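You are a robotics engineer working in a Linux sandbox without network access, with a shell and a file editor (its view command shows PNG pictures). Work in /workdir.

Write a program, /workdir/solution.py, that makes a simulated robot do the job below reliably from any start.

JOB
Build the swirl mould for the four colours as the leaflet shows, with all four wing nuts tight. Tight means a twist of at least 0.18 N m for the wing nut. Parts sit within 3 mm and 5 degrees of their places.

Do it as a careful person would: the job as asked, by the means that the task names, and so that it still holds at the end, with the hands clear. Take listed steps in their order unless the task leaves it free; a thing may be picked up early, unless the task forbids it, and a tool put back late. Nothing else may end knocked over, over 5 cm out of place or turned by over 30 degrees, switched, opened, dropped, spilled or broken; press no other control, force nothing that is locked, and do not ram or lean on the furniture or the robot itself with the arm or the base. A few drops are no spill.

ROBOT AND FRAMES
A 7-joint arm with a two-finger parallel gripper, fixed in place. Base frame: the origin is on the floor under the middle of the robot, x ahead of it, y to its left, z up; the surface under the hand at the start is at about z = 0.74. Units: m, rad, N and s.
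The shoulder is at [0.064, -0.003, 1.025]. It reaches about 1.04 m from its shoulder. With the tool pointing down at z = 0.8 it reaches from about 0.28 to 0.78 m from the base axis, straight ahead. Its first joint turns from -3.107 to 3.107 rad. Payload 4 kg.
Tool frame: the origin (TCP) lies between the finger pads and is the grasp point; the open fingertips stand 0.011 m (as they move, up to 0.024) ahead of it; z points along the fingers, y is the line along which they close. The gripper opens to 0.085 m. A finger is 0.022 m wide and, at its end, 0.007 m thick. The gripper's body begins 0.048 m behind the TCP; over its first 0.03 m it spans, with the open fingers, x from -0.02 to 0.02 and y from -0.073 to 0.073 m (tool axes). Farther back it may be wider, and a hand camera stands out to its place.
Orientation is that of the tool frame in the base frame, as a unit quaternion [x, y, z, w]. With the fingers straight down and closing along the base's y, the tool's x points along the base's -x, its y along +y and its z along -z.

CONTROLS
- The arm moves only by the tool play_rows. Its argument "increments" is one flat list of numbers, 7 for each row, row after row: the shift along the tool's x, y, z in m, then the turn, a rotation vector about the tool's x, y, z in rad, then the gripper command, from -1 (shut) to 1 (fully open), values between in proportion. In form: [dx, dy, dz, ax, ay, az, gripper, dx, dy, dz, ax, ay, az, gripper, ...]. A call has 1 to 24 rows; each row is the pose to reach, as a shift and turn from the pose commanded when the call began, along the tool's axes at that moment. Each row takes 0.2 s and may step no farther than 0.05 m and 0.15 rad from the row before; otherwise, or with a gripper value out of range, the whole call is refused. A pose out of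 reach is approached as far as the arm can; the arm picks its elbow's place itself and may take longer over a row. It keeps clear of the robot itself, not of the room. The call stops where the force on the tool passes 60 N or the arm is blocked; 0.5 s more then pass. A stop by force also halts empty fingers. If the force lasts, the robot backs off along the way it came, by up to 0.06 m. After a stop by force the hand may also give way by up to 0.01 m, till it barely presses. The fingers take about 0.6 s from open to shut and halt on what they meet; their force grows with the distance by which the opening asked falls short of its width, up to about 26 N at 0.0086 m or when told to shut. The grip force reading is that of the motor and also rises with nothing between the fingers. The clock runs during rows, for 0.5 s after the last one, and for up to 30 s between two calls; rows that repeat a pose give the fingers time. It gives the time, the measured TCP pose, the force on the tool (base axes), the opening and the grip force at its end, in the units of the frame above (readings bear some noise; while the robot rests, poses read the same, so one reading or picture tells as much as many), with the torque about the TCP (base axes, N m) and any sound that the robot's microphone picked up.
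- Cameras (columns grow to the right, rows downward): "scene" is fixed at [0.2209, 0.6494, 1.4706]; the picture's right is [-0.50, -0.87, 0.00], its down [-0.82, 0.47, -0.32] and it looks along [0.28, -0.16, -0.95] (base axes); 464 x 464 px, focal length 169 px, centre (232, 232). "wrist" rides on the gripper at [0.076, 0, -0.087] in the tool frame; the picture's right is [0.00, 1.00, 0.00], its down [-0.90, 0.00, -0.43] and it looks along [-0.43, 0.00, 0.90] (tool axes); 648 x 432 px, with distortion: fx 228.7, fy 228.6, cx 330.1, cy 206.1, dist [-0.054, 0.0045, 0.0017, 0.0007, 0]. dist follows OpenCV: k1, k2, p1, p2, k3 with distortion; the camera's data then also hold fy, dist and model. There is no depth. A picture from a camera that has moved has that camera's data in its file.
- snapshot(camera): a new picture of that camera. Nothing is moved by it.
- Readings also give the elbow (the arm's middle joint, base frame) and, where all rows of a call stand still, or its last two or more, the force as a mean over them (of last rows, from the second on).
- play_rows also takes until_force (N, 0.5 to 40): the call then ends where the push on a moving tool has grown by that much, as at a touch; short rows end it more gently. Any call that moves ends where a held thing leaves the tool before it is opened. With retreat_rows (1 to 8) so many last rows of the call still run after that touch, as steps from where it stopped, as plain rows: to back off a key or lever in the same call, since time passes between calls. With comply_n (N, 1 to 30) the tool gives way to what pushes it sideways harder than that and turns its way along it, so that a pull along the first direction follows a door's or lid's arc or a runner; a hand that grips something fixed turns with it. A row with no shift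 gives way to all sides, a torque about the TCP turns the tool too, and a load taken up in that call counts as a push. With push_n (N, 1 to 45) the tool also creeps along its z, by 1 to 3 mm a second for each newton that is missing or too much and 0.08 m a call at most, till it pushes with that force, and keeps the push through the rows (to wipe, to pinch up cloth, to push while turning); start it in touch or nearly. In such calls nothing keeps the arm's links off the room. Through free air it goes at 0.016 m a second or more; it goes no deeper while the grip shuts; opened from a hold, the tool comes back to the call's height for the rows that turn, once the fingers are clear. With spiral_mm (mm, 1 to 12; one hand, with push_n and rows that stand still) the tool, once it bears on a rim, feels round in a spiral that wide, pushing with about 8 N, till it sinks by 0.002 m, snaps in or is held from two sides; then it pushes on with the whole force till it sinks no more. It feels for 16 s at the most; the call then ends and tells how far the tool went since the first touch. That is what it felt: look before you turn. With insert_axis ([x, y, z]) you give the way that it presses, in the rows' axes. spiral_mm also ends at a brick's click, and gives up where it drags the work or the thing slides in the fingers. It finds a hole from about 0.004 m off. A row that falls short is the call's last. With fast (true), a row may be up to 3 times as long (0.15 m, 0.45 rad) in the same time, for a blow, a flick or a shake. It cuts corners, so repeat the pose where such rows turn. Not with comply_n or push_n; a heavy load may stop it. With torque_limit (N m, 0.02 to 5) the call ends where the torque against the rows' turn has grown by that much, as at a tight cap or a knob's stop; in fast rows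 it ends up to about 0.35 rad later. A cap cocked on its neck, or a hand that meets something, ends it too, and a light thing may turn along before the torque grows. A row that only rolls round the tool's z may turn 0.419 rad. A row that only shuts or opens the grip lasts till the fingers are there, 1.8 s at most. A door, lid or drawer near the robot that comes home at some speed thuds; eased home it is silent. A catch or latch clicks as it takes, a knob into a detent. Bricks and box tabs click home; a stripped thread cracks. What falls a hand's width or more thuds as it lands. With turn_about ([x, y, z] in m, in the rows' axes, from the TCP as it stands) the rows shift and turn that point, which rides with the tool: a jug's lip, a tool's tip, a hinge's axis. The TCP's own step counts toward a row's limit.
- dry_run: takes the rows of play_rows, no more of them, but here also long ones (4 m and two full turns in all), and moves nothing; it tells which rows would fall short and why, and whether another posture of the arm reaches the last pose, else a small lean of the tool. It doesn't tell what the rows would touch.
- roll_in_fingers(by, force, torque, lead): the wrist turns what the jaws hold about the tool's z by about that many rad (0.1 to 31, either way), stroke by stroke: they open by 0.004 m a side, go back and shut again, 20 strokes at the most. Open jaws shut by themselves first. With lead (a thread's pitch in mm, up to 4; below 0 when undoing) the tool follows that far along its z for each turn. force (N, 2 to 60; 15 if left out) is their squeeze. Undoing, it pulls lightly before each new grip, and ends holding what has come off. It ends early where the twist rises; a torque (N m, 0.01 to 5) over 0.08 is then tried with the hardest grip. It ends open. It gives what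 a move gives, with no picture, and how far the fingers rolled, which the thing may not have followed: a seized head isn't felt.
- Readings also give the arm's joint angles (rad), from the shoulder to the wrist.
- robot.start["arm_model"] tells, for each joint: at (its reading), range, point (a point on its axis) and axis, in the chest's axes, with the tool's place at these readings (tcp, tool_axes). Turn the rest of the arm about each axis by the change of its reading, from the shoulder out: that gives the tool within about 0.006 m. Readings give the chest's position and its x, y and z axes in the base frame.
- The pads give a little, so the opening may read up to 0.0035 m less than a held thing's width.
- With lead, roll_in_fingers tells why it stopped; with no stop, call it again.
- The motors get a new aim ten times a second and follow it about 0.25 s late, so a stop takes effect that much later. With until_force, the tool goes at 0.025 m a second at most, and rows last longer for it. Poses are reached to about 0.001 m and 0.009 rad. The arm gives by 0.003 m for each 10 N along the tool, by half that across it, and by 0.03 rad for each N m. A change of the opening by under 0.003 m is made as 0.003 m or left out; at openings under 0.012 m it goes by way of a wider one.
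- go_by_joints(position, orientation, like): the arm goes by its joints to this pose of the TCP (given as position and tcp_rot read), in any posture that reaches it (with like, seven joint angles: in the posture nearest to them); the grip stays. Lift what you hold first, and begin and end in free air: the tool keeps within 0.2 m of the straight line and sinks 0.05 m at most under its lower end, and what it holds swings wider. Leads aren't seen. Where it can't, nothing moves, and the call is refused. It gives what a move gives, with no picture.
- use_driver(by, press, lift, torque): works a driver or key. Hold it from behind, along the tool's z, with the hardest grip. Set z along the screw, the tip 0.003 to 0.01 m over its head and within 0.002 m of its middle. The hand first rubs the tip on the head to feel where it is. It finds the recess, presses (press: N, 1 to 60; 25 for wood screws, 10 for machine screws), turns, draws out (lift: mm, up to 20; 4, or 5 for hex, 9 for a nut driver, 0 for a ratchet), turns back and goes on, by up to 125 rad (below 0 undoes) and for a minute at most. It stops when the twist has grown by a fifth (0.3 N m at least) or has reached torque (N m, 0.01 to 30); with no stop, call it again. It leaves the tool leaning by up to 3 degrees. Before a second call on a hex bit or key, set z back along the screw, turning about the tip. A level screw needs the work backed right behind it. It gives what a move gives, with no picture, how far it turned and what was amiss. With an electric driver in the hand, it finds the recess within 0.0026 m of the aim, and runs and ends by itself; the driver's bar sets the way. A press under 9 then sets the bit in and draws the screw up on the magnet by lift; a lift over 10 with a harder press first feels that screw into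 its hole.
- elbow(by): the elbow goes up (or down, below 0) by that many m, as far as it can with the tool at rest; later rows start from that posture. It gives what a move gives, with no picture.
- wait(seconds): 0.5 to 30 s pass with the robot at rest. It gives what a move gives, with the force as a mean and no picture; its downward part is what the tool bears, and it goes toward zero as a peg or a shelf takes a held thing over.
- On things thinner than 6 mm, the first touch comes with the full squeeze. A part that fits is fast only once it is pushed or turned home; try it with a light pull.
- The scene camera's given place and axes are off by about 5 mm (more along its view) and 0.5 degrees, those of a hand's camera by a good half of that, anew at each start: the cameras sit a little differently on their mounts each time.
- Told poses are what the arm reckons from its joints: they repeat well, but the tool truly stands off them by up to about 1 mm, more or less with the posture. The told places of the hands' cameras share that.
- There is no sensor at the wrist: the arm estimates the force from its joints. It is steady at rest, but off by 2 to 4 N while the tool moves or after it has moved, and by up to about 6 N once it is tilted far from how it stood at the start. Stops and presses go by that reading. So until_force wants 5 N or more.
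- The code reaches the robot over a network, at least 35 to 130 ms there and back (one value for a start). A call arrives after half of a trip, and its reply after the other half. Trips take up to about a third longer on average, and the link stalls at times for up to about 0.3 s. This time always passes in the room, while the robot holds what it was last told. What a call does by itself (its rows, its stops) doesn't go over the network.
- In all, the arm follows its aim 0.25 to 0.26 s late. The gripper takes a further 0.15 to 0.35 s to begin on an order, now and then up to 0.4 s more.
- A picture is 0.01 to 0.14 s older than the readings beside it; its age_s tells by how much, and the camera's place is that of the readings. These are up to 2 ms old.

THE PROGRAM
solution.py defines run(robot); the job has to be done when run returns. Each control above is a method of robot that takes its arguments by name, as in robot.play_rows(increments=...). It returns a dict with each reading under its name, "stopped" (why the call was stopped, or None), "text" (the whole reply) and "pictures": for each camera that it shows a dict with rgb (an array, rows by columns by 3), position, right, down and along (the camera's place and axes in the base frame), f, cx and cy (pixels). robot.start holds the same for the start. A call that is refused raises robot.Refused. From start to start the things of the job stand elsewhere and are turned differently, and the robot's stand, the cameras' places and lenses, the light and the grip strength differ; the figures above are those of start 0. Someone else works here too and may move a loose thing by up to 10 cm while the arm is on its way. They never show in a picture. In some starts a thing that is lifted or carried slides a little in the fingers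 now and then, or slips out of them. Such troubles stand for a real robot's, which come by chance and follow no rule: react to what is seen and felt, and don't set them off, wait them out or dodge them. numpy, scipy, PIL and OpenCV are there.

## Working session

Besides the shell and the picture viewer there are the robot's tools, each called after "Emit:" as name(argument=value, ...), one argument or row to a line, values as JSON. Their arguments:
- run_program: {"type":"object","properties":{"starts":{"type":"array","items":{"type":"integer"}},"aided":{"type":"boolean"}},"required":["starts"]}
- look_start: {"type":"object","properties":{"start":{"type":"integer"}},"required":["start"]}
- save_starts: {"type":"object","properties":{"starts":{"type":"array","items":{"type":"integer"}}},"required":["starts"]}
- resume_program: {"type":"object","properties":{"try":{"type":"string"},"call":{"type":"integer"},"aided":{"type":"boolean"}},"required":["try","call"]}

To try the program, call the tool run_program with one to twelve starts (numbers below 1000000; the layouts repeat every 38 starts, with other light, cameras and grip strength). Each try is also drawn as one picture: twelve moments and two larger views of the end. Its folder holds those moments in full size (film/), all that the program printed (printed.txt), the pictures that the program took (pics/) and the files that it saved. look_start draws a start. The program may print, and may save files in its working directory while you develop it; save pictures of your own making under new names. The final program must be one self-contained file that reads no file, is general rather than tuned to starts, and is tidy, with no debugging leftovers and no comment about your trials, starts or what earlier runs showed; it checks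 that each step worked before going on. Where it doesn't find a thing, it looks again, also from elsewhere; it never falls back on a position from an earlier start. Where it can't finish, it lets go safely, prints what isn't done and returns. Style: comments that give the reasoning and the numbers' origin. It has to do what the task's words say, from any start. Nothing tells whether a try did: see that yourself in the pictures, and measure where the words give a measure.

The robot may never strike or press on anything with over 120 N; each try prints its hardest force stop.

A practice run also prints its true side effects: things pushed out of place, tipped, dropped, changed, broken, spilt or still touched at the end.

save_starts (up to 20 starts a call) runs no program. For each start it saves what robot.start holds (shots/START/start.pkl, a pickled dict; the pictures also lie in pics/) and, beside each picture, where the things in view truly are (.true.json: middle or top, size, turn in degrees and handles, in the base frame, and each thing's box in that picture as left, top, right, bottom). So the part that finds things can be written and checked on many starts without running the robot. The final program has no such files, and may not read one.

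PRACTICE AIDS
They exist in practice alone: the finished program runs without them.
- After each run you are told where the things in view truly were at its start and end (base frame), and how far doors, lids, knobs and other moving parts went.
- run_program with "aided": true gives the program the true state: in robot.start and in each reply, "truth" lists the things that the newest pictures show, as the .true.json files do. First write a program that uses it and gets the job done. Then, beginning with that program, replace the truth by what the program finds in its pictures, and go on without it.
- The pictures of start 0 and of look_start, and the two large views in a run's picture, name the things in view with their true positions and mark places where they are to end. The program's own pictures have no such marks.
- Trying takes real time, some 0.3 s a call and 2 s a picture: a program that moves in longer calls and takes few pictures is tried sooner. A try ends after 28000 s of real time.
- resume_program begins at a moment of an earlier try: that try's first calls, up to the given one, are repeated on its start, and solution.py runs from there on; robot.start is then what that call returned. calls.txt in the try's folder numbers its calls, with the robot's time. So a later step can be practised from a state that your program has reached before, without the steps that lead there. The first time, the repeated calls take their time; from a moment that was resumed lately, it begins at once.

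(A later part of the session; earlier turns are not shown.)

```bash
cd /workdir; cat dev/meas.py; cat tab2.py; cat sheet.py crop.py; cat shots/0/pics/*wrist*.true.json | head -c 3000; ls shots/0/pics
```

```text
import numpy as np, cv2, pickle, sys
from scipy.spatial.transform import Rotation
from scipy.optimize import least_squares
exec(open('/workdir/src/10_geometry.py').read())
def load(f):
    w=pickle.load(open(f,'rb'))['pictures']['wrist']; T=np.eye(4)
    U,_,V=np.linalg.svd(np.c_[w['right'],w['down'],w['along']]); T[:3,:3]=U@V; T[:3,3]=w['position']
    return dict(img=w['rgb'].astype(np.float32),T=T,w=w)
def proj(v,M,P):
    X=carry(inv(v['T']@M),P); w=v['w']; k1,k2,p1,p2,_=w['dist']
    x,y=X[:,0]/X[:,2],X[:,1]/X[:,2]; r=x*x+y*y; g=1+k1*r+k2*r*r
    return np.c_[w['f']*(x*g+2*p1*x*y+p2*(r+2*x*x))+w['cx']+OFF,w['fy']*(y*g+p1*(r+2*y*y)+2*p2*x*y)+w['cy']+OFF]
OFF=-0.5
def ortho(v,M,T,xr,yr,res=0.0002):
    xs=np.arange(xr[0],xr[1],res); ys=np.arange(yr[1],yr[0],-res); X,Y=np.meshgrid(xs,ys)
    uv=proj(v,M,carry(T,np.c_[X.ravel(),Y.ravel(),0*X.ravel()])).astype(np.float32).reshape(*X.shape,2)
    return cv2.remap(v['img'],uv[...,0],uv[...,1],cv2.INTER_CUBIC).clip(0,255).astype(np.uint8)[:,:,::-1].copy()
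def seg(a,b,n): 
    s=np.linspace(0.12,0.88,n)[:,None]; a=np.array(a,float); b=np.array(b,float); return a+(b-a)*s,np.tile(unit(b-a),(n,1))
def circ(c,r,n=16):
    t=np.arange(n)*2*np.pi/n; return np.array(c)+r*np.c_[np.cos(t),np.sin(t),0*t],np.c_[-np.sin(t),np.cos(t),0*t]
def poly(pts,z,ns):
    return [seg([*pts[i],z],[*pts[(i+1)%len(pts)],z],ns[i]) for i in range(len(pts)) if ns[i]]
def cat(L): return np.vstack([l[0] for l in L]),np.vstack([l[1] for l in L])
def measure(v,uv,n,R):
    s=np.arange(-R-1,R+1.01,0.25); t=n[:,::-1]*[1,-1]
    prof=sum(cv2.remap(v['img'],*[(uv[:,i,None]+n[:,i,None]*s+t[:,i,None]*k).astype(np.float32) for i in (0,1)],cv2.INTER_CUBIC) for k in (-1,0,1))/3
    g=np.linalg.norm(prof[:,4:]-prof[:,:-4],axis=2); s=s[2:-2]
    i=np.argmax(g*np.exp(-0.5*(s/R)**2),1).clip(1,len(s)-2); k=np.arange(len(i))
    for _ in range(3): i=(i+(g[k,i+1]>g[k,i])*1-(g[k,i-1]>g[k,i])*1).clip(1,len(s)-2)
    a,b,c=g[k,i-1],g[k,i],g[k,i+1]
    return s[i]+0.25*np.clip(0.5*(a-c)/(a-2*b+c-1e-6),-1,1),b
def fit(views,model,x0,Rs=(5,3,2,1.5),prior=None):
    """model(x)->(M,points,tangents)"""
    x=np.array(x0,float)
    for R in Rs:
        M,P,D=model(x); obs=[]
        for v in views:
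            uv=proj(v,M,P); n=unit(proj(v,M,P+1e-4*D)-uv)[:,::-1]*[1,-1]
            d,g=measure(v,uv,n,R); ok=(uv[:,0]>8)&(uv[:,0]<640)&(uv[:,1]>8)&(uv[:,1]<230)&(g>6)
            obs.append((ok,uv+n*d[:,None],n))
        def res(x):
            M,P,D=model(x)
            r=[((proj(v,M,P)-t)*n).sum(1)[ok] for v,(ok,t,n) in zip(views,obs)]
            return np.concatenate(r+([prior(x)] if prior else []))
        o=least_squares(res,x,loss='cauchy',f_scale=R/4); x=o.x
    print('   n',len(o.fun),'median|r|',np.median(abs(o.fun)).round(3))
    return x
import json,pickle,numpy as np,sys
for i in range(38):
    d=pickle.load(open(f'shots/{i}/start.pkl','rb'))
    th={}
    for c in ('scene','wrist'):
        for t in json.load(open(f'shots/{i}/pics/000_{c}.true.json'))['things']:
            th[(t['name'],tuple(t['centre']))]=t
    T=list(th.values())
    g=lambda n:[t for t in T if t['name']==n]
    f=lambda t:f"({t['centre'][0]:.2f},{t['centre'][1]:.2f},{t['centre'][2]:.3f} y{t['yaw']:.0f} t{t['tilt']})"
    print(i,'P',np.round(d['position'],2),'base',*map(f,g('mould base')),'W',*map(f,g('long mould wall')),'C',*map(f,g('spacer comb')),'D',*map(f,g('divider')[-1:]))
    print('      N',*map(f,g('wing nut')), {t['name'] for t in T}-{'mould base','long mould wall','spacer comb','divider','wing nut','clamp bar','brass pin','slotted mould end','mould wall board','divider board'} or '')
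import cv2,sys,pickle,numpy as np
# usage: sheet.py out cols scale files...
out,cols,sc=sys.argv[1],int(sys.argv[2]),float(sys.argv[3])
ims=[]
for f in sys.argv[4:]:
    if f.endswith('.pkl'):
        o=pickle.load(open(f,'rb')); im=list(o['pictures'].values())[0]['rgb'][:,:,::-1].copy()
    else: im=cv2.imread(f)
    if im.shape[:2]!=(432,648):
        c=np.zeros((432,648,3),np.uint8); s=min(432/im.shape[0],648/im.shape[1]); im=cv2.resize(im,None,fx=s,fy=s,interpolation=cv2.INTER_AREA); c[:im.shape[0],:im.shape[1]]=im[:432,:648]; im=c
    im=cv2.resize(im,None,fx=sc,fy=sc,interpolation=cv2.INTER_CUBIC)
    cv2.putText(im,f.split('/')[-1],(5,im.shape[0]-8),0,0.6,(0,255,255),2)
    ims.append(im)
while len(ims)%cols: ims.append(ims[0]*0)
cv2.imwrite(out,np.vstack([np.hstack(ims[i:i+cols]) for i in range(0,len(ims),cols)]))
import cv2,sys,pickle,numpy as np
# crop.py out cols scale file:x0:y0:w:h ...
out,cols,sc=sys.argv[1],int(sys.argv[2]),float(sys.argv[3]); ims=[]
for a in sys.argv[4:]:
    f,x,y,w,h=a.split(':'); x,y,w,h=map(int,(x,y,w,h))
    im=list(pickle.load(open(f,'rb'))['pictures'].values())[0]['rgb'][:,:,::-1].copy() if f.endswith('pkl') else cv2.imread(f)
    im=cv2.resize(im[y:y+h,x:x+w],None,fx=sc,fy=sc,interpolation=cv2.INTER_CUBIC); cv2.putText(im,f.split('/')[-1],(5,im.shape[0]-8),0,0.6,(0,255,255),2); ims.append(im)
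while len(ims)%cols: ims.append(ims[0]*0)
cv2.imwrite(out,np.vstack([np.hstack(ims[i:i+cols]) for i in range(0,len(ims),cols)]))
{"time_s": 0.0, "things": [{"name": "mould base", "centre": [0.511, 0.451, 0.796], "size": [0.29, 0.132, 0.112], "yaw": 126.0, "tilt": 0, "foot_top_z": [0.74, 0.852], "box": [314, 192, 484, 336]}, {"name": "brass pin", "centre": [0.161, 0.432, 0.798], "size": [0.01, 0.01, 0.1], "yaw": -52.0, "tilt": 0, "foot_top_z": [0.748, 0.848], "box": [399, 41, 429, 62]}, {"name": "brass pin", "centre": [0.208, 0.469, 0.798], "size": [0.01, 0.01, 0.1], "yaw": -52.0, "tilt": 0, "foot_top_z": [0.748, 0.848], "box": [421, 89, 453, 99]}, {"name": "long mould wall", "centre": [0.077, 0.659, 0.782], "size": [0.282, 0.02, 0.07], "yaw": 15.0, "tilt": 6, "foot_top_z": [0.74, 0.824], "box": [539, -29, 635, 111]}, {"name": "long mould wall", "centre": [0.215, 0.617, 0.783], "size": [0.282, 0.02, 0.07], "yaw": 45.0, "tilt": 0, "foot_top_z": [0.748, 0.818], "box": [465, 2, 586, 180]}, {"name": "slotted mould end", "centre": [0.155, 0.504, 0.783], "size": [0.092, 0.012, 0.07], "yaw": 38.0, "tilt": 0, "foot_top_z": [0.748, 0.818], "box": [428, 7, 493, 89]}, {"name": "slotted mould end", "centre": [0.273, 0.596, 0.783], "size": [0.092, 0.012, 0.07], "yaw": 38.0, "tilt": 0, "foot_top_z": [0.748, 0.818], "box": [472, 114, 529, 174]}, {"name": "divider", "centre": [0.642, 0.13, 0.796], "size": [0.216, 0.003, 0.096], "yaw": 45.0, "tilt": 0, "foot_top_z": [0.748, 0.844], "box": [235, 298, 282, 351]}, {"name": "divider", "centre": [0.669, 0.103, 0.796], "size": [0.216, 0.003, 0.096], "yaw": -135.0, "tilt": 0, "foot_top_z": [0.748, 0.844], "box": [193, 282, 269, 353]}, {"name": "divider", "centre": [0.696, 0.076, 0.796], "size": [0.216, 0.003, 0.096], "yaw": 45.0, "tilt": 0, "foot_top_z":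 [0.748, 0.844], "box": [190, 290, 259, 360]}, {"name": "spacer comb", "centre": [0.342, 0.305, 0.754], "size": [0.126, 0.022, 0.028], "yaw": 164.0, "tilt": 0, "foot_top_z": [0.74, 0.768], "box": [301, 141, 332, 213]}, {"name": "clamp bar", "centre": [0.605, 0.266, 0.76], "size": [0.03, 0.126, 0.008], "yaw": -45.0, "tilt": 0, "foot_top_z": [0.756, 0.764], "box": [275, 271, 326, 309]}, {"name": "clamp bar", "centre": [0.651, 0.22, 0.76], "size": [0.03, 0.126, 0.008], "yaw": -45.0, "tilt": 0, "foot_top_z": [0.756, 0.764], "box": [257, 287, 307, 322]}, {"name": "wing nut", "centre": [0.391, 0.164, 0.747], "size": [0.035, 0.015, 0.021], "yaw": 158.0, "tilt": 90, "foot_top_z": [0.74, 0.755], "box": [235, 194, 249, 211]}, {"name": "wing nut", "centre": [0.574, 0.161, 0.755], "size": [0.035, 0.015, 0.021], "yaw": -156.0, "tilt": 90, "foot_top_z": [0.748, 0.763], "box": [252, 277, 261, 284]}, {"name": "wing nut", "centre": [0.404, 0.219, 0.747], "size": [0.035, 0.015, 0.021], "yaw": 117.0, "tilt": 90, "foot_top_z": [0.74, 0.755], "box": [264, 201, 282, 216]}]}000_scene.json
000_scene.png
000_scene.true.json
000_wrist.json
000_wrist.png
000_wrist.true.json
```

View /workdir/start0/pics/000_scene.png

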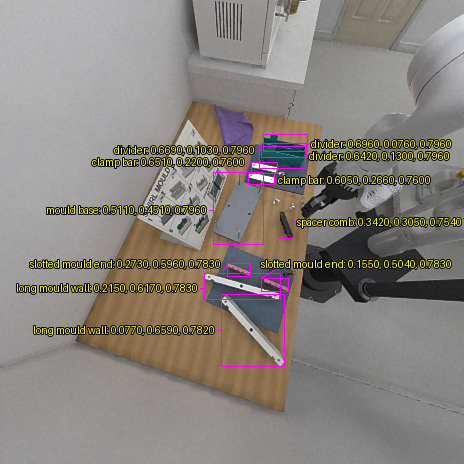

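View /workdir/start0/pics/000_wrist.png

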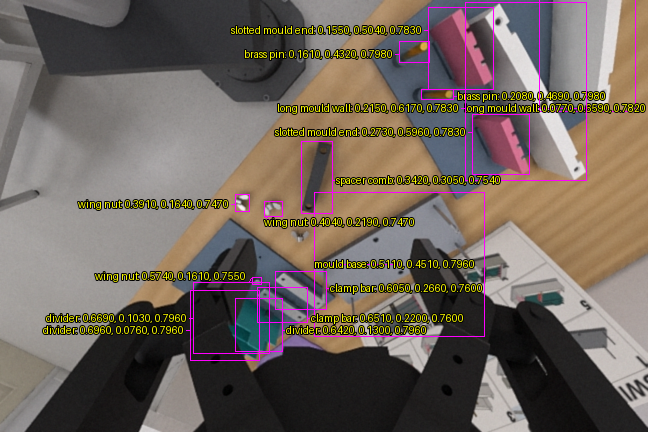

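```bash
cd /workdir; python tab2.py; ls runs/*; cat solution.py
```

```text
0 P [0.29 0.33 1.05] base (0.51,0.45,0.796 y126 t0) W (0.08,0.66,0.782 y15 t6) (0.21,0.62,0.783 y45 t0) C (0.34,0.30,0.754 y164 t0) D (0.70,0.08,0.796 y45 t0)
      N (0.39,0.16,0.747 y158 t90) (0.57,0.16,0.755 y-156 t90) (0.40,0.22,0.747 y117 t90) 
1 P [0.22 0.41 1.07] base (0.50,0.52,0.796 y-40 t0) W (0.07,0.76,0.780 y-93 t3) (0.18,0.66,0.783 y46 t0) C (0.32,0.62,0.762 y46 t0) D (0.70,0.15,0.796 y45 t0)
      N (0.39,0.23,0.747 y34 t90) (0.59,0.22,0.755 y174 t90) (0.35,0.49,0.747 y133 t90) 
2 P [ 0.49 -0.07  0.98] base (0.47,0.37,0.796 y-40 t0) W (0.11,0.64,0.782 y-154 t7) (0.15,0.53,0.783 y48 t0) C (0.29,0.46,0.762 y-137 t0) D (0.70,0.01,0.796 y45 t0)
      N (0.42,0.11,0.747 y71 t90) (0.57,0.06,0.758 y-50 t0) (0.44,0.18,0.747 y-167 t90) (0.56,-0.09,0.747 y169 t90) 
3 P [0.1  0.45 1.  ] base (0.53,0.41,0.796 y-41 t0) W (0.13,0.69,0.781 y-84 t3) (0.21,0.56,0.783 y50 t0) C (0.35,0.28,0.754 y-77 t0) D (0.73,0.04,0.796 y45 t0)
      N (0.79,-0.02,0.747 y75 t90) 
4 P [0.31 0.37 1.02] base (0.51,0.48,0.796 y-37 t0) W (0.11,0.75,0.781 y87 t3) (0.20,0.64,0.783 y46 t0) C (0.31,0.39,0.754 y76 t0) D (0.73,0.11,0.796 y45 t0)
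      N (0.48,0.26,0.747 y-22 t90) (0.43,0.23,0.747 y-159 t90) 
5 P [ 0.44 -0.31  1.04] base (0.78,0.01,0.796 y-96 t0) W (0.75,0.55,0.775 y28 t0) (0.63,0.34,0.783 y2 t0) C (0.66,0.43,0.762 y-170 t0) D (0.65,-0.39,0.796 y0 t0)
      N (0.60,0.13,0.747 y-85 t90) (0.63,-0.25,0.755 y-108 t90) (0.51,-0.04,0.747 y50 t90) 
6 P [0.42 0.19 1.06] base (0.55,0.43,0.796 y-51 t0) W (0.09,0.73,0.775 y18 t0) (0.22,0.58,0.783 y-137 t0) C (0.35,0.30,0.754 y170 t0) D (0.77,0.08,0.796 y45 t0)
      N (0.82,-0.03,0.747 y138 t90) (0.64,0.14,0.758 y-50 t0) (0.48,0.27,0.747 y31 t90) 
7 P [0.47 0.27 1.01] base (0.57,0.45,0.796 y-41 t0) W (0.15,0.77,0.775 y36 t0) (0.24,0.59,0.783 y47 t0) C (0.41,0.57,0.762 y33 t0) D (0.77,0.08,0.796 y43 t0)
      N (0.40,0.22,0.747 y39 t90) (0.64,0.14,0.758 y-52 t0) (0.39,0.39,0.747 y142 t90) 
8 P [0.28 0.38 1.08] base (0.50,0.52,0.796 y-50 t0) W (0.14,0.77,0.783 y61 t8) (0.19,0.68,0.783 y41 t0) C (0.32,0.34,0.754 y-171 t0) D (0.70,0.15,0.796 y45 t0)
      N (0.77,0.28,0.755 y-87 t90) (0.57,0.22,0.755 y153 t90) (0.38,0.27,0.747 y-136 t90) 
9 P [0.02 0.44 1.07] base (0.42,0.44,0.796 y-45 t0) W (0.05,0.66,0.783 y36 t0) (0.15,0.63,0.783 y46 t0) C (0.32,0.65,0.762 y-126 t0) D (0.66,0.12,0.796 y44 t0)
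      N (0.28,0.29,0.747 y-174 t90) (0.53,0.18,0.758 y-51 t0) (0.26,0.43,0.747 y-146 t90) 
10 P [0.49 0.25 1.  ] base (0.50,0.38,0.796 y-38 t0) W (0.17,0.60,0.783 y44 t0) (0.21,0.54,0.783 y-146 t0) C D (0.73,0.04,0.796 y45 t0)
      N (0.44,0.15,0.747 y143 t90) (0.60,0.10,0.758 y-50 t0) (0.33,0.31,0.747 y125 t90) {'swirl mould leaflet'}
11 P [0.42 0.19 1.07] base (0.56,0.47,0.796 y-44 t0) W (0.15,0.71,0.750 y44 t90) (0.23,0.59,0.783 y44 t0) C (0.35,0.38,0.754 y-85 t0) D (0.76,0.08,0.796 y48 t0)
      N (0.43,0.25,0.747 y-146 t90) (0.66,0.13,0.755 y-145 t90) (0.41,0.17,0.747 y-52 t90) 
12 P [0.35 0.32 1.  ] base (0.51,0.28,0.796 y54 t0) W (0.24,0.57,0.783 y19 t0) (0.24,0.46,0.783 y36 t0) C (0.39,0.45,0.762 y-144 t0) D (0.77,-0.07,0.796 y45 t0)
      N (0.47,0.05,0.747 y169 t90) (0.30,0.18,0.747 y37 t90) 
13 P [0.42 0.17 1.01] base (0.57,-0.09,0.796 y-82 t0) W (0.48,0.32,0.783 y174 t0) (0.45,0.25,0.783 y1 t0) C (0.32,-0.08,0.754 y-97 t0) D (0.45,-0.49,0.796 y0 t0)
      N (0.32,-0.21,0.747 y79 t90) (0.43,-0.34,0.755 y-89 t90) (0.38,-0.16,0.747 y-65 t90) 
14 P [0.45 0.1  1.04] base (0.51,0.49,0.796 y41 t0) W (0.14,0.70,0.783 y61 t7) (0.24,0.66,0.783 y39 t0) C (0.34,0.58,0.762 y-134 t0) D (0.77,0.16,0.796 y47 t0)
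      N (0.75,0.08,0.747 y14 t105) (0.64,0.21,0.758 y-48 t0) (0.54,0.18,0.755 y82 t90) 
15 P [0.35 0.3  1.08] base (0.49,0.53,0.796 y-40 t0) W (0.10,0.80,0.781 y92 t3) (0.17,0.67,0.783 y42 t0) C (0.31,0.48,0.754 y18 t0) D (0.70,0.15,0.796 y45 t0)
      N (0.34,0.38,0.747 y119 t90) (0.57,0.21,0.758 y-50 t0) (0.48,0.34,0.747 y-75 t90) 
16 P [0.04 0.46 1.05] base (0.43,0.38,0.796 y-47 t0) W (0.09,0.76,0.775 y32 t0) (0.13,0.53,0.783 y41 t0) C (0.29,0.35,0.754 y140 t0) D (0.66,0.04,0.796 y45 t0)
      N (0.34,0.16,0.747 y-36 t90) 
17 P [0.34 0.31 1.01] base (0.55,0.30,0.796 y-179 t0) W (0.23,0.57,0.783 y-133 t0) (0.26,0.51,0.783 y42 t0) C (0.40,0.46,0.762 y42 t0) D (0.80,-0.03,0.796 y45 t0)
      N (0.50,0.07,0.747 y151 t90) (0.59,-0.05,0.747 y-111 t96) (0.45,0.11,0.747 y-97 t90) 
18 P [0.27 0.37 1.07] base (0.50,0.38,0.796 y-49 t0) W (0.16,0.61,0.783 y45 t0) (0.20,0.59,0.783 y-138 t0) C (0.34,0.53,0.762 y45 t0) D (0.73,0.04,0.796 y45 t0)
      N (0.56,0.00,0.755 y108 t90) (0.39,0.18,0.747 y80 t90) (0.32,0.38,0.747 y-117 t90) 
19 P [ 0.5  -0.12  1.04] base (0.54,0.31,0.796 y48 t0) W (0.21,0.64,0.775 y42 t0) (0.29,0.48,0.783 y51 t0) C (0.39,0.17,0.754 y161 t0) D (0.80,-0.03,0.796 y45 t0)
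      N (0.57,-0.03,0.748 y-48 t128) (0.67,0.03,0.758 y-50 t0) (0.57,0.16,0.747 y9 t90) 
20 P [0.3  0.34 0.99] base (0.47,0.36,0.796 y137 t0) W (0.19,0.72,0.775 y25 t0) (0.15,0.54,0.783 y-133 t0) C (0.31,0.28,0.754 y-90 t0) D (0.70,0.01,0.796 y47 t0)
      N (0.55,-0.07,0.747 y158 t90) (0.57,0.07,0.758 y-48 t0) (0.47,0.16,0.747 y-45 t90) 
21 P [0.54 0.05 1.  ] base (0.42,0.37,0.796 y-49 t0) W (0.10,0.70,0.775 y50 t0) (0.17,0.55,0.783 y40 t0) C (0.29,0.53,0.762 y46 t0) D (0.66,0.04,0.796 y45 t0)
      N (0.55,0.12,0.755 y-27 t90) (0.38,0.19,0.747 y30 t90) (0.78,0.07,0.747 y154 t90) 
22 P [0.47 0.27 1.01] base (0.41,0.36,0.796 y70 t0) W (0.10,0.63,0.783 y40 t0) (0.11,0.56,0.783 y43 t0) C (0.29,0.54,0.762 y-156 t0) D (0.66,0.04,0.796 y45 t0)
      N (0.41,0.09,0.755 y-87 t90) (0.53,0.10,0.758 y-50 t0) (0.33,0.17,0.747 y140 t90) (0.26,0.23,0.747 y-87 t90) 
23 P [0.25 0.4  1.03] base (0.56,0.33,0.796 y-46 t0) W (0.23,0.55,0.783 y41 t0) (0.27,0.50,0.783 y41 t0) C (0.42,0.25,0.754 y-123 t0) D (0.79,-0.04,0.796 y42 t0)
      N (0.33,0.24,0.747 y-89 t90) (0.68,0.04,0.755 y-7 t90) (0.53,0.13,0.747 y141 t90) 
24 P [0.37 0.28 0.99] base (0.53,-0.05,0.796 y-91 t0) W (0.42,0.40,0.783 y10 t0) (0.46,0.31,0.783 y-161 t0) C (0.37,0.03,0.754 y-174 t0) D (0.45,-0.44,0.796 y0 t0)
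      N (0.33,0.09,0.747 y92 t90) (0.40,-0.30,0.758 y-95 t0) (0.29,-0.12,0.747 y167 t90) 
25 P [0.41 0.15 1.08] base (0.42,0.37,0.796 y-43 t0) W (0.04,0.67,0.780 y166 t2) (0.15,0.57,0.783 y47 t0) C (0.28,0.32,0.754 y-77 t0) D (0.66,0.04,0.796 y45 t0)
      N (0.42,0.22,0.747 y55 t90) (0.53,0.10,0.758 y-50 t0) (0.33,0.23,0.747 y-102 t90) 
26 P [0.26 0.38 1.07] base (0.54,0.49,0.796 y-41 t0) W (0.21,0.72,0.783 y42 t0) (0.18,0.61,0.783 y41 t0) C (0.35,0.38,0.754 y-13 t0) D (0.73,0.11,0.796 y45 t0)
      N (0.43,0.28,0.747 y-25 t90) (0.61,0.20,0.755 y-6 t90) (0.40,0.24,0.747 y169 t90) 
27 P [0.45 0.07 1.09] base (0.47,0.35,0.796 y-25 t0) W (0.04,0.62,0.780 y4 t3) (0.17,0.53,0.783 y45 t0) C (0.34,0.17,0.754 y92 t0) D (0.70,0.01,0.796 y45 t0)
      N (0.42,0.03,0.747 y-19 t90) (0.57,0.06,0.758 y-50 t0) (0.53,-0.09,0.747 y-51 t90) 
28 P [0.42 0.07 1.08] base (0.51,0.33,0.796 y-54 t0) W (0.10,0.64,0.780 y92 t3) (0.19,0.50,0.783 y46 t0) C (0.39,0.52,0.761 y-158 t11) D (0.73,-0.03,0.796 y45 t0)
      N (0.52,0.15,0.747 y172 t90) (0.63,0.04,0.755 y167 t90) (0.36,0.15,0.747 y160 t90) 
29 P [0.44 0.11 1.02] base (0.51,0.38,0.796 y-47 t0) W (0.16,0.72,0.775 y58 t0) (0.22,0.57,0.783 y45 t0) C (0.47,0.58,0.754 y-55 t0) D (0.73,0.04,0.796 y45 t0)
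      N (0.40,0.20,0.747 y149 t90) (0.61,0.13,0.755 y131 t90) (0.51,0.02,0.747 y-86 t90) 
30 P [0.46 0.04 1.04] base (0.49,0.44,0.796 y116 t0) W (0.10,0.72,0.780 y27 t5) (0.21,0.64,0.783 y45 t0) C (0.26,0.41,0.754 y105 t0) D (0.73,0.11,0.796 y45 t0)
      N (0.35,0.35,0.747 y-5 t90) (0.60,0.17,0.758 y-50 t0) (0.44,0.27,0.747 y-99 t90) 
31 P [0.14 0.42 1.07] base (0.52,0.40,0.796 y64 t0) W (0.13,0.67,0.780 y82 t3) (0.25,0.57,0.783 y46 t0) C (0.44,0.56,0.762 y-154 t0) D (0.80,0.05,0.796 y46 t0)
      N (0.68,0.33,0.747 y146 t90) (0.53,0.11,0.747 y-71 t113) 
32 P [0.24 0.39 1.09] base (0.56,0.37,0.796 y-45 t0) W (0.13,0.65,0.775 y-129 t0) (0.25,0.54,0.783 y43 t0) C (0.39,0.33,0.754 y-65 t0) D (0.77,0.02,0.796 y45 t0)
      N (0.56,-0.04,0.747 y4 t90) (0.41,0.14,0.747 y-35 t90) (0.34,0.22,0.747 y172 t90) 
33 P [0.48 0.25 1.04] base (0.56,0.33,0.796 y-48 t0) W (0.10,0.56,0.775 y60 t0) (0.22,0.46,0.783 y51 t0) C (0.40,0.15,0.754 y80 t0) D (0.77,-0.07,0.796 y45 t0)
      N (0.64,-0.01,0.758 y-50 t0) (0.50,-0.02,0.750 y14 t114) (0.55,0.13,0.747 y-23 t90) 
34 P [0.45 0.09 1.03] base (0.54,0.38,0.796 y63 t0) W (0.12,0.69,0.775 y46 t0) (0.24,0.58,0.783 y48 t0) C (0.47,0.55,0.754 y79 t0) D (0.77,0.08,0.796 y45 t0)
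      N (0.80,-0.04,0.747 y-121 t90) (0.64,0.14,0.758 y-50 t0) (0.87,0.04,0.747 y40 t90) 
35 P [0.35 0.3  1.06] base (0.47,0.38,0.796 y22 t0) W (0.08,0.66,0.781 y-169 t4) (0.18,0.58,0.783 y41 t0) C (0.35,0.49,0.751 y36 t90) D (0.70,0.08,0.796 y45 t0)
      N (0.46,0.09,0.749 y142 t82) (0.57,0.15,0.755 y-160 t90) (0.35,0.23,0.747 y27 t90) 
36 P [0.46 0.03 1.09] base (0.46,0.50,0.796 y-46 t0) W (0.01,0.69,0.780 y18 t4) (0.15,0.63,0.783 y45 t0) C (0.27,0.49,0.758 y141 t7) D (0.67,0.12,0.796 y48 t0)
      N (0.35,0.31,0.747 y41 t90) (0.56,0.20,0.755 y140 t90) (0.26,0.42,0.747 y108 t90) (0.44,0.16,0.755 y79 t90) 
37 P [0.45 0.13 1.05] base (0.50,-0.13,0.796 y-23 t0) W (0.55,0.25,0.783 y-179 t0) (0.43,0.18,0.783 y-4 t0) C (0.29,-0.07,0.754 y-87 t0) D (0.45,-0.54,0.796 y0 t0)
      N (0.52,-0.60,0.747 y109 t90) (0.40,-0.41,0.758 y-95 t0) (0.29,-0.23,0.747 y-34 t90) 
runs/003_start1:
pics

runs/004_start10:
calls.txt
film
film.png
leaf0.pkl
leaf1.pkl
leaf2.pkl
leaf3.pkl
leaf4.pkl
leaf5.pkl
leaf6.pkl
pics
printed.txt
solution.py

runs/005_start0:
bar0.pkl
bar1.pkl
base0.pkl
base1.pkl
base2.pkl
calls.txt
comb0.pkl
comb1.pkl
div0.pkl
div1.pkl
div2.pkl
end0.pkl
end1.pkl
film
film.png
nut0.pkl
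nut1.pkl
nut2.pkl
pics
pin0.pkl
printed.txt
solution.py
wall0.pkl
wall1.pkl

runs/006_start0:
calls.txt
film
film.png
g-0.5.pkl
g-0.8.pkl
g-1.pkl
g0.5.pkl
g0.pkl
g1.pkl
pics
printed.txt
solution.py

runs/007_start0:
bar0.pkl
bar1.pkl
base0.pkl
base1.pkl
base2.pkl
base3.pkl
calls.txt
comb0.pkl
comb1.pkl
div0.pkl
div1.pkl
div2.pkl
end0.pkl
end1.pkl
end2.pkl
film
film.png
nut0.pkl
nut1.pkl
nut2.pkl
nut3.pkl
pics
pin0.pkl
printed.txt
solution.py
stud0.pkl
stud1.pkl
stud2.pkl
wall0.pkl
wall1.pkl
wall4.pkl

runs/008_start1:
film
film.png
pics
printed.txt
solution.py

runs/008_start11:
calls.txt
film
film.png
pics
printed.txt
solution.py
w0.pkl
w1.pkl
w3.pkl

runs/009_start11:
calls.txt
film
film.png
grip0_-0.5.pkl
grip0_-1.pkl
grip0_0.pkl
grip0_1.pkl
grip1_-0.5.pkl
grip1_-1.pkl
grip1_0.pkl
grip1_1.pkl
pics
pose0_-0.5.pkl
pose0_-1.pkl
pose0_0.pkl
pose0_1.pkl
pose1_-0.5.pkl
pose1_-1.pkl
pose1_0.pkl
pose1_1.pkl
printed.txt
solution.py
import numpy as np, pickle, cv2
from scipy.spatial.transform import Rotation as Rot
def Rz(a): return Rot.from_rotvec([0,0,a]).as_matrix()
def down(yaw, lean=0.0):
    """tool down; -x of tool along yaw; lean>0 tips fingers toward yaw"""
    R=Rz(yaw)@np.diag([-1.,1,-1])
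    return R@Rot.from_rotvec([0,-lean,0]).as_matrix()
class A:
    def __init__(s,robot):
        s.r=robot; s.last=robot.start; s.g=1.0; s.n=0
        s.p=np.array(s.last['position']); s.R=Rot.from_quat(s.last['tcp_rot']).as_matrix()
    def upd(s,o):
        s.last=o; s.p=np.array(o['position']); s.R=Rot.from_quat(o['tcp_rot']).as_matrix(); return o
    def move(s,p,R=None,g=None,step=0.04,ang=0.14,**kw):
        R=s.R if R is None else R
        if g is not None: s.g=g
        p=np.array(p,float)
        while True:
            d=s.R.T@(p-s.p); rv=Rot.from_matrix(s.R.T@R).as_rotvec()
            n=max(1,int(np.ceil(max(np.linalg.norm(d)/step,np.linalg.norm(rv)/ang))))
            rows=[[*(d*k/n),*(rv*k/n),s.g] for k in range(1,min(n,24)+1)]
            o=s.upd(s.r.play_rows(increments=[float(x) for r in rows for x in r],**kw))
            if n<=24 or o['stopped']: break
        print('move',np.round(p,4),'->',np.round(s.p,4),o['stopped'],o['force'],o['opening'],list(o.get('pictures',{})))
        return o
    def snap(s,name,cam='wrist'):
        o=s.r.snapshot(camera=cam)
        pickle.dump(o,open(f'{name}.pkl','wb'))
        return o
def Ry(a): return Rot.from_rotvec([0,a,0]).as_matrix()
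def ik(p,R,j3=0.0):
    L1,L2,L3=0.4208,0.3143,0.3095
    W=np.array(p)-L3*R[:,2]-[0.06,0,1.025]
    c=(W@W-L1*L1-L2*L2)/(2*L1*L2)
    if abs(c)>1: return None
    j4=np.arccos(c); w=np.array([L2*np.sin(j4)*np.cos(j3),-L2*np.sin(j4)*np.sin(j3),L1+L2*c])
    rho=np.hypot(*W[:2]); j1=np.arctan2(W[1],W[0])-np.arcsin(np.clip(w[1]/rho,-1,1))
    j2=np.arctan2(np.sqrt(max(rho**2-w[1]**2,0)),W[2])-np.arctan2(w[0],w[2])
    M=(Rz(j1)@Ry(j2)@Rz(-j3)@Ry(j4)).T@R@Rz(np.pi)
    return np.array([j1,j2,j3,j4,-np.arctan2(M[1,2],M[0,2]),np.arccos(np.clip(M[2,2],-1,1)),-np.arctan2(M[2,1],-M[2,0])])
def goj(a,p,R):
    for j3 in (0,0.5,-0.5,1,-1):
        q=ik(p,R,j3)
        if q is None or abs(q[6])>2.9 or q[5]>2.0: continue
        try:
            o=a.upd(a.r.go_by_joints(position=[float(x) for x in p],orientation=Rot.from_matrix(R).as_quat().tolist(),like=q.tolist()))
            print('goj',np.round(p,3),o['position'],np.round(q,2),np.round(o['joint angles'],2),o['stopped']); return True
        except a.r.Refused as e: print('refused',e)
    print('no posture',p); return False
def view(a,name,target,yaw,dist,lean=0,zs=0.97):
    R=down(np.radians(yaw),np.radians(lean))
    d=R@np.array([-0.12,0,0.993])
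    p=np.array(target)-d*dist-R@np.array([0.076,0,-0.087])
    if a.p[2]<zs-0.005: a.move([a.p[0],a.p[1],zs])
    if not goj(a,[p[0],p[1],max(p[2],zs)],R): return
    if p[2]<zs: a.move(p,R)
    a.snap(name)
def run(robot):
    a=A(robot); s=robot.start['pictures']['scene']
    h=s['along'].copy(); h[2]=0; h/=np.linalg.norm(h); c=s['position']+0.2*h+[0,0,-0.12]; r=s['right']
    y0=np.arctan2(r[1],r[0])
    for k,yaw in enumerate((y0+np.pi,y0+np.pi/2)):
        goj(a,c,down(yaw))
        for g in (1,0,-0.5,-1):
            a.move(a.p,a.R,g); o=a.snap(f'grip{k}_{g}','scene'); pickle.dump(a.last,open(f'pose{k}_{g}.pkl','wb'))
```

```bash
cd /workdir; rm -f v/a.png v/b.png; R=runs/007_start0; python sheet.py v/a.png 3 1 $R/base0.pkl $R/wall0.pkl $R/end0.pkl $R/pin0.pkl $R/div0.pkl $R/comb0.pkl $R/bar0.pkl $R/nut0.pkl $R/stud0.pkl; python sheet.py v/b.png 2 1.4 runs/004_start10/leaf1.pkl runs/004_start10/leaf3.pkl runs/004_start10/leaf4.pkl runs/004_start10/leaf5.pkl
```

```text
(no output)
```

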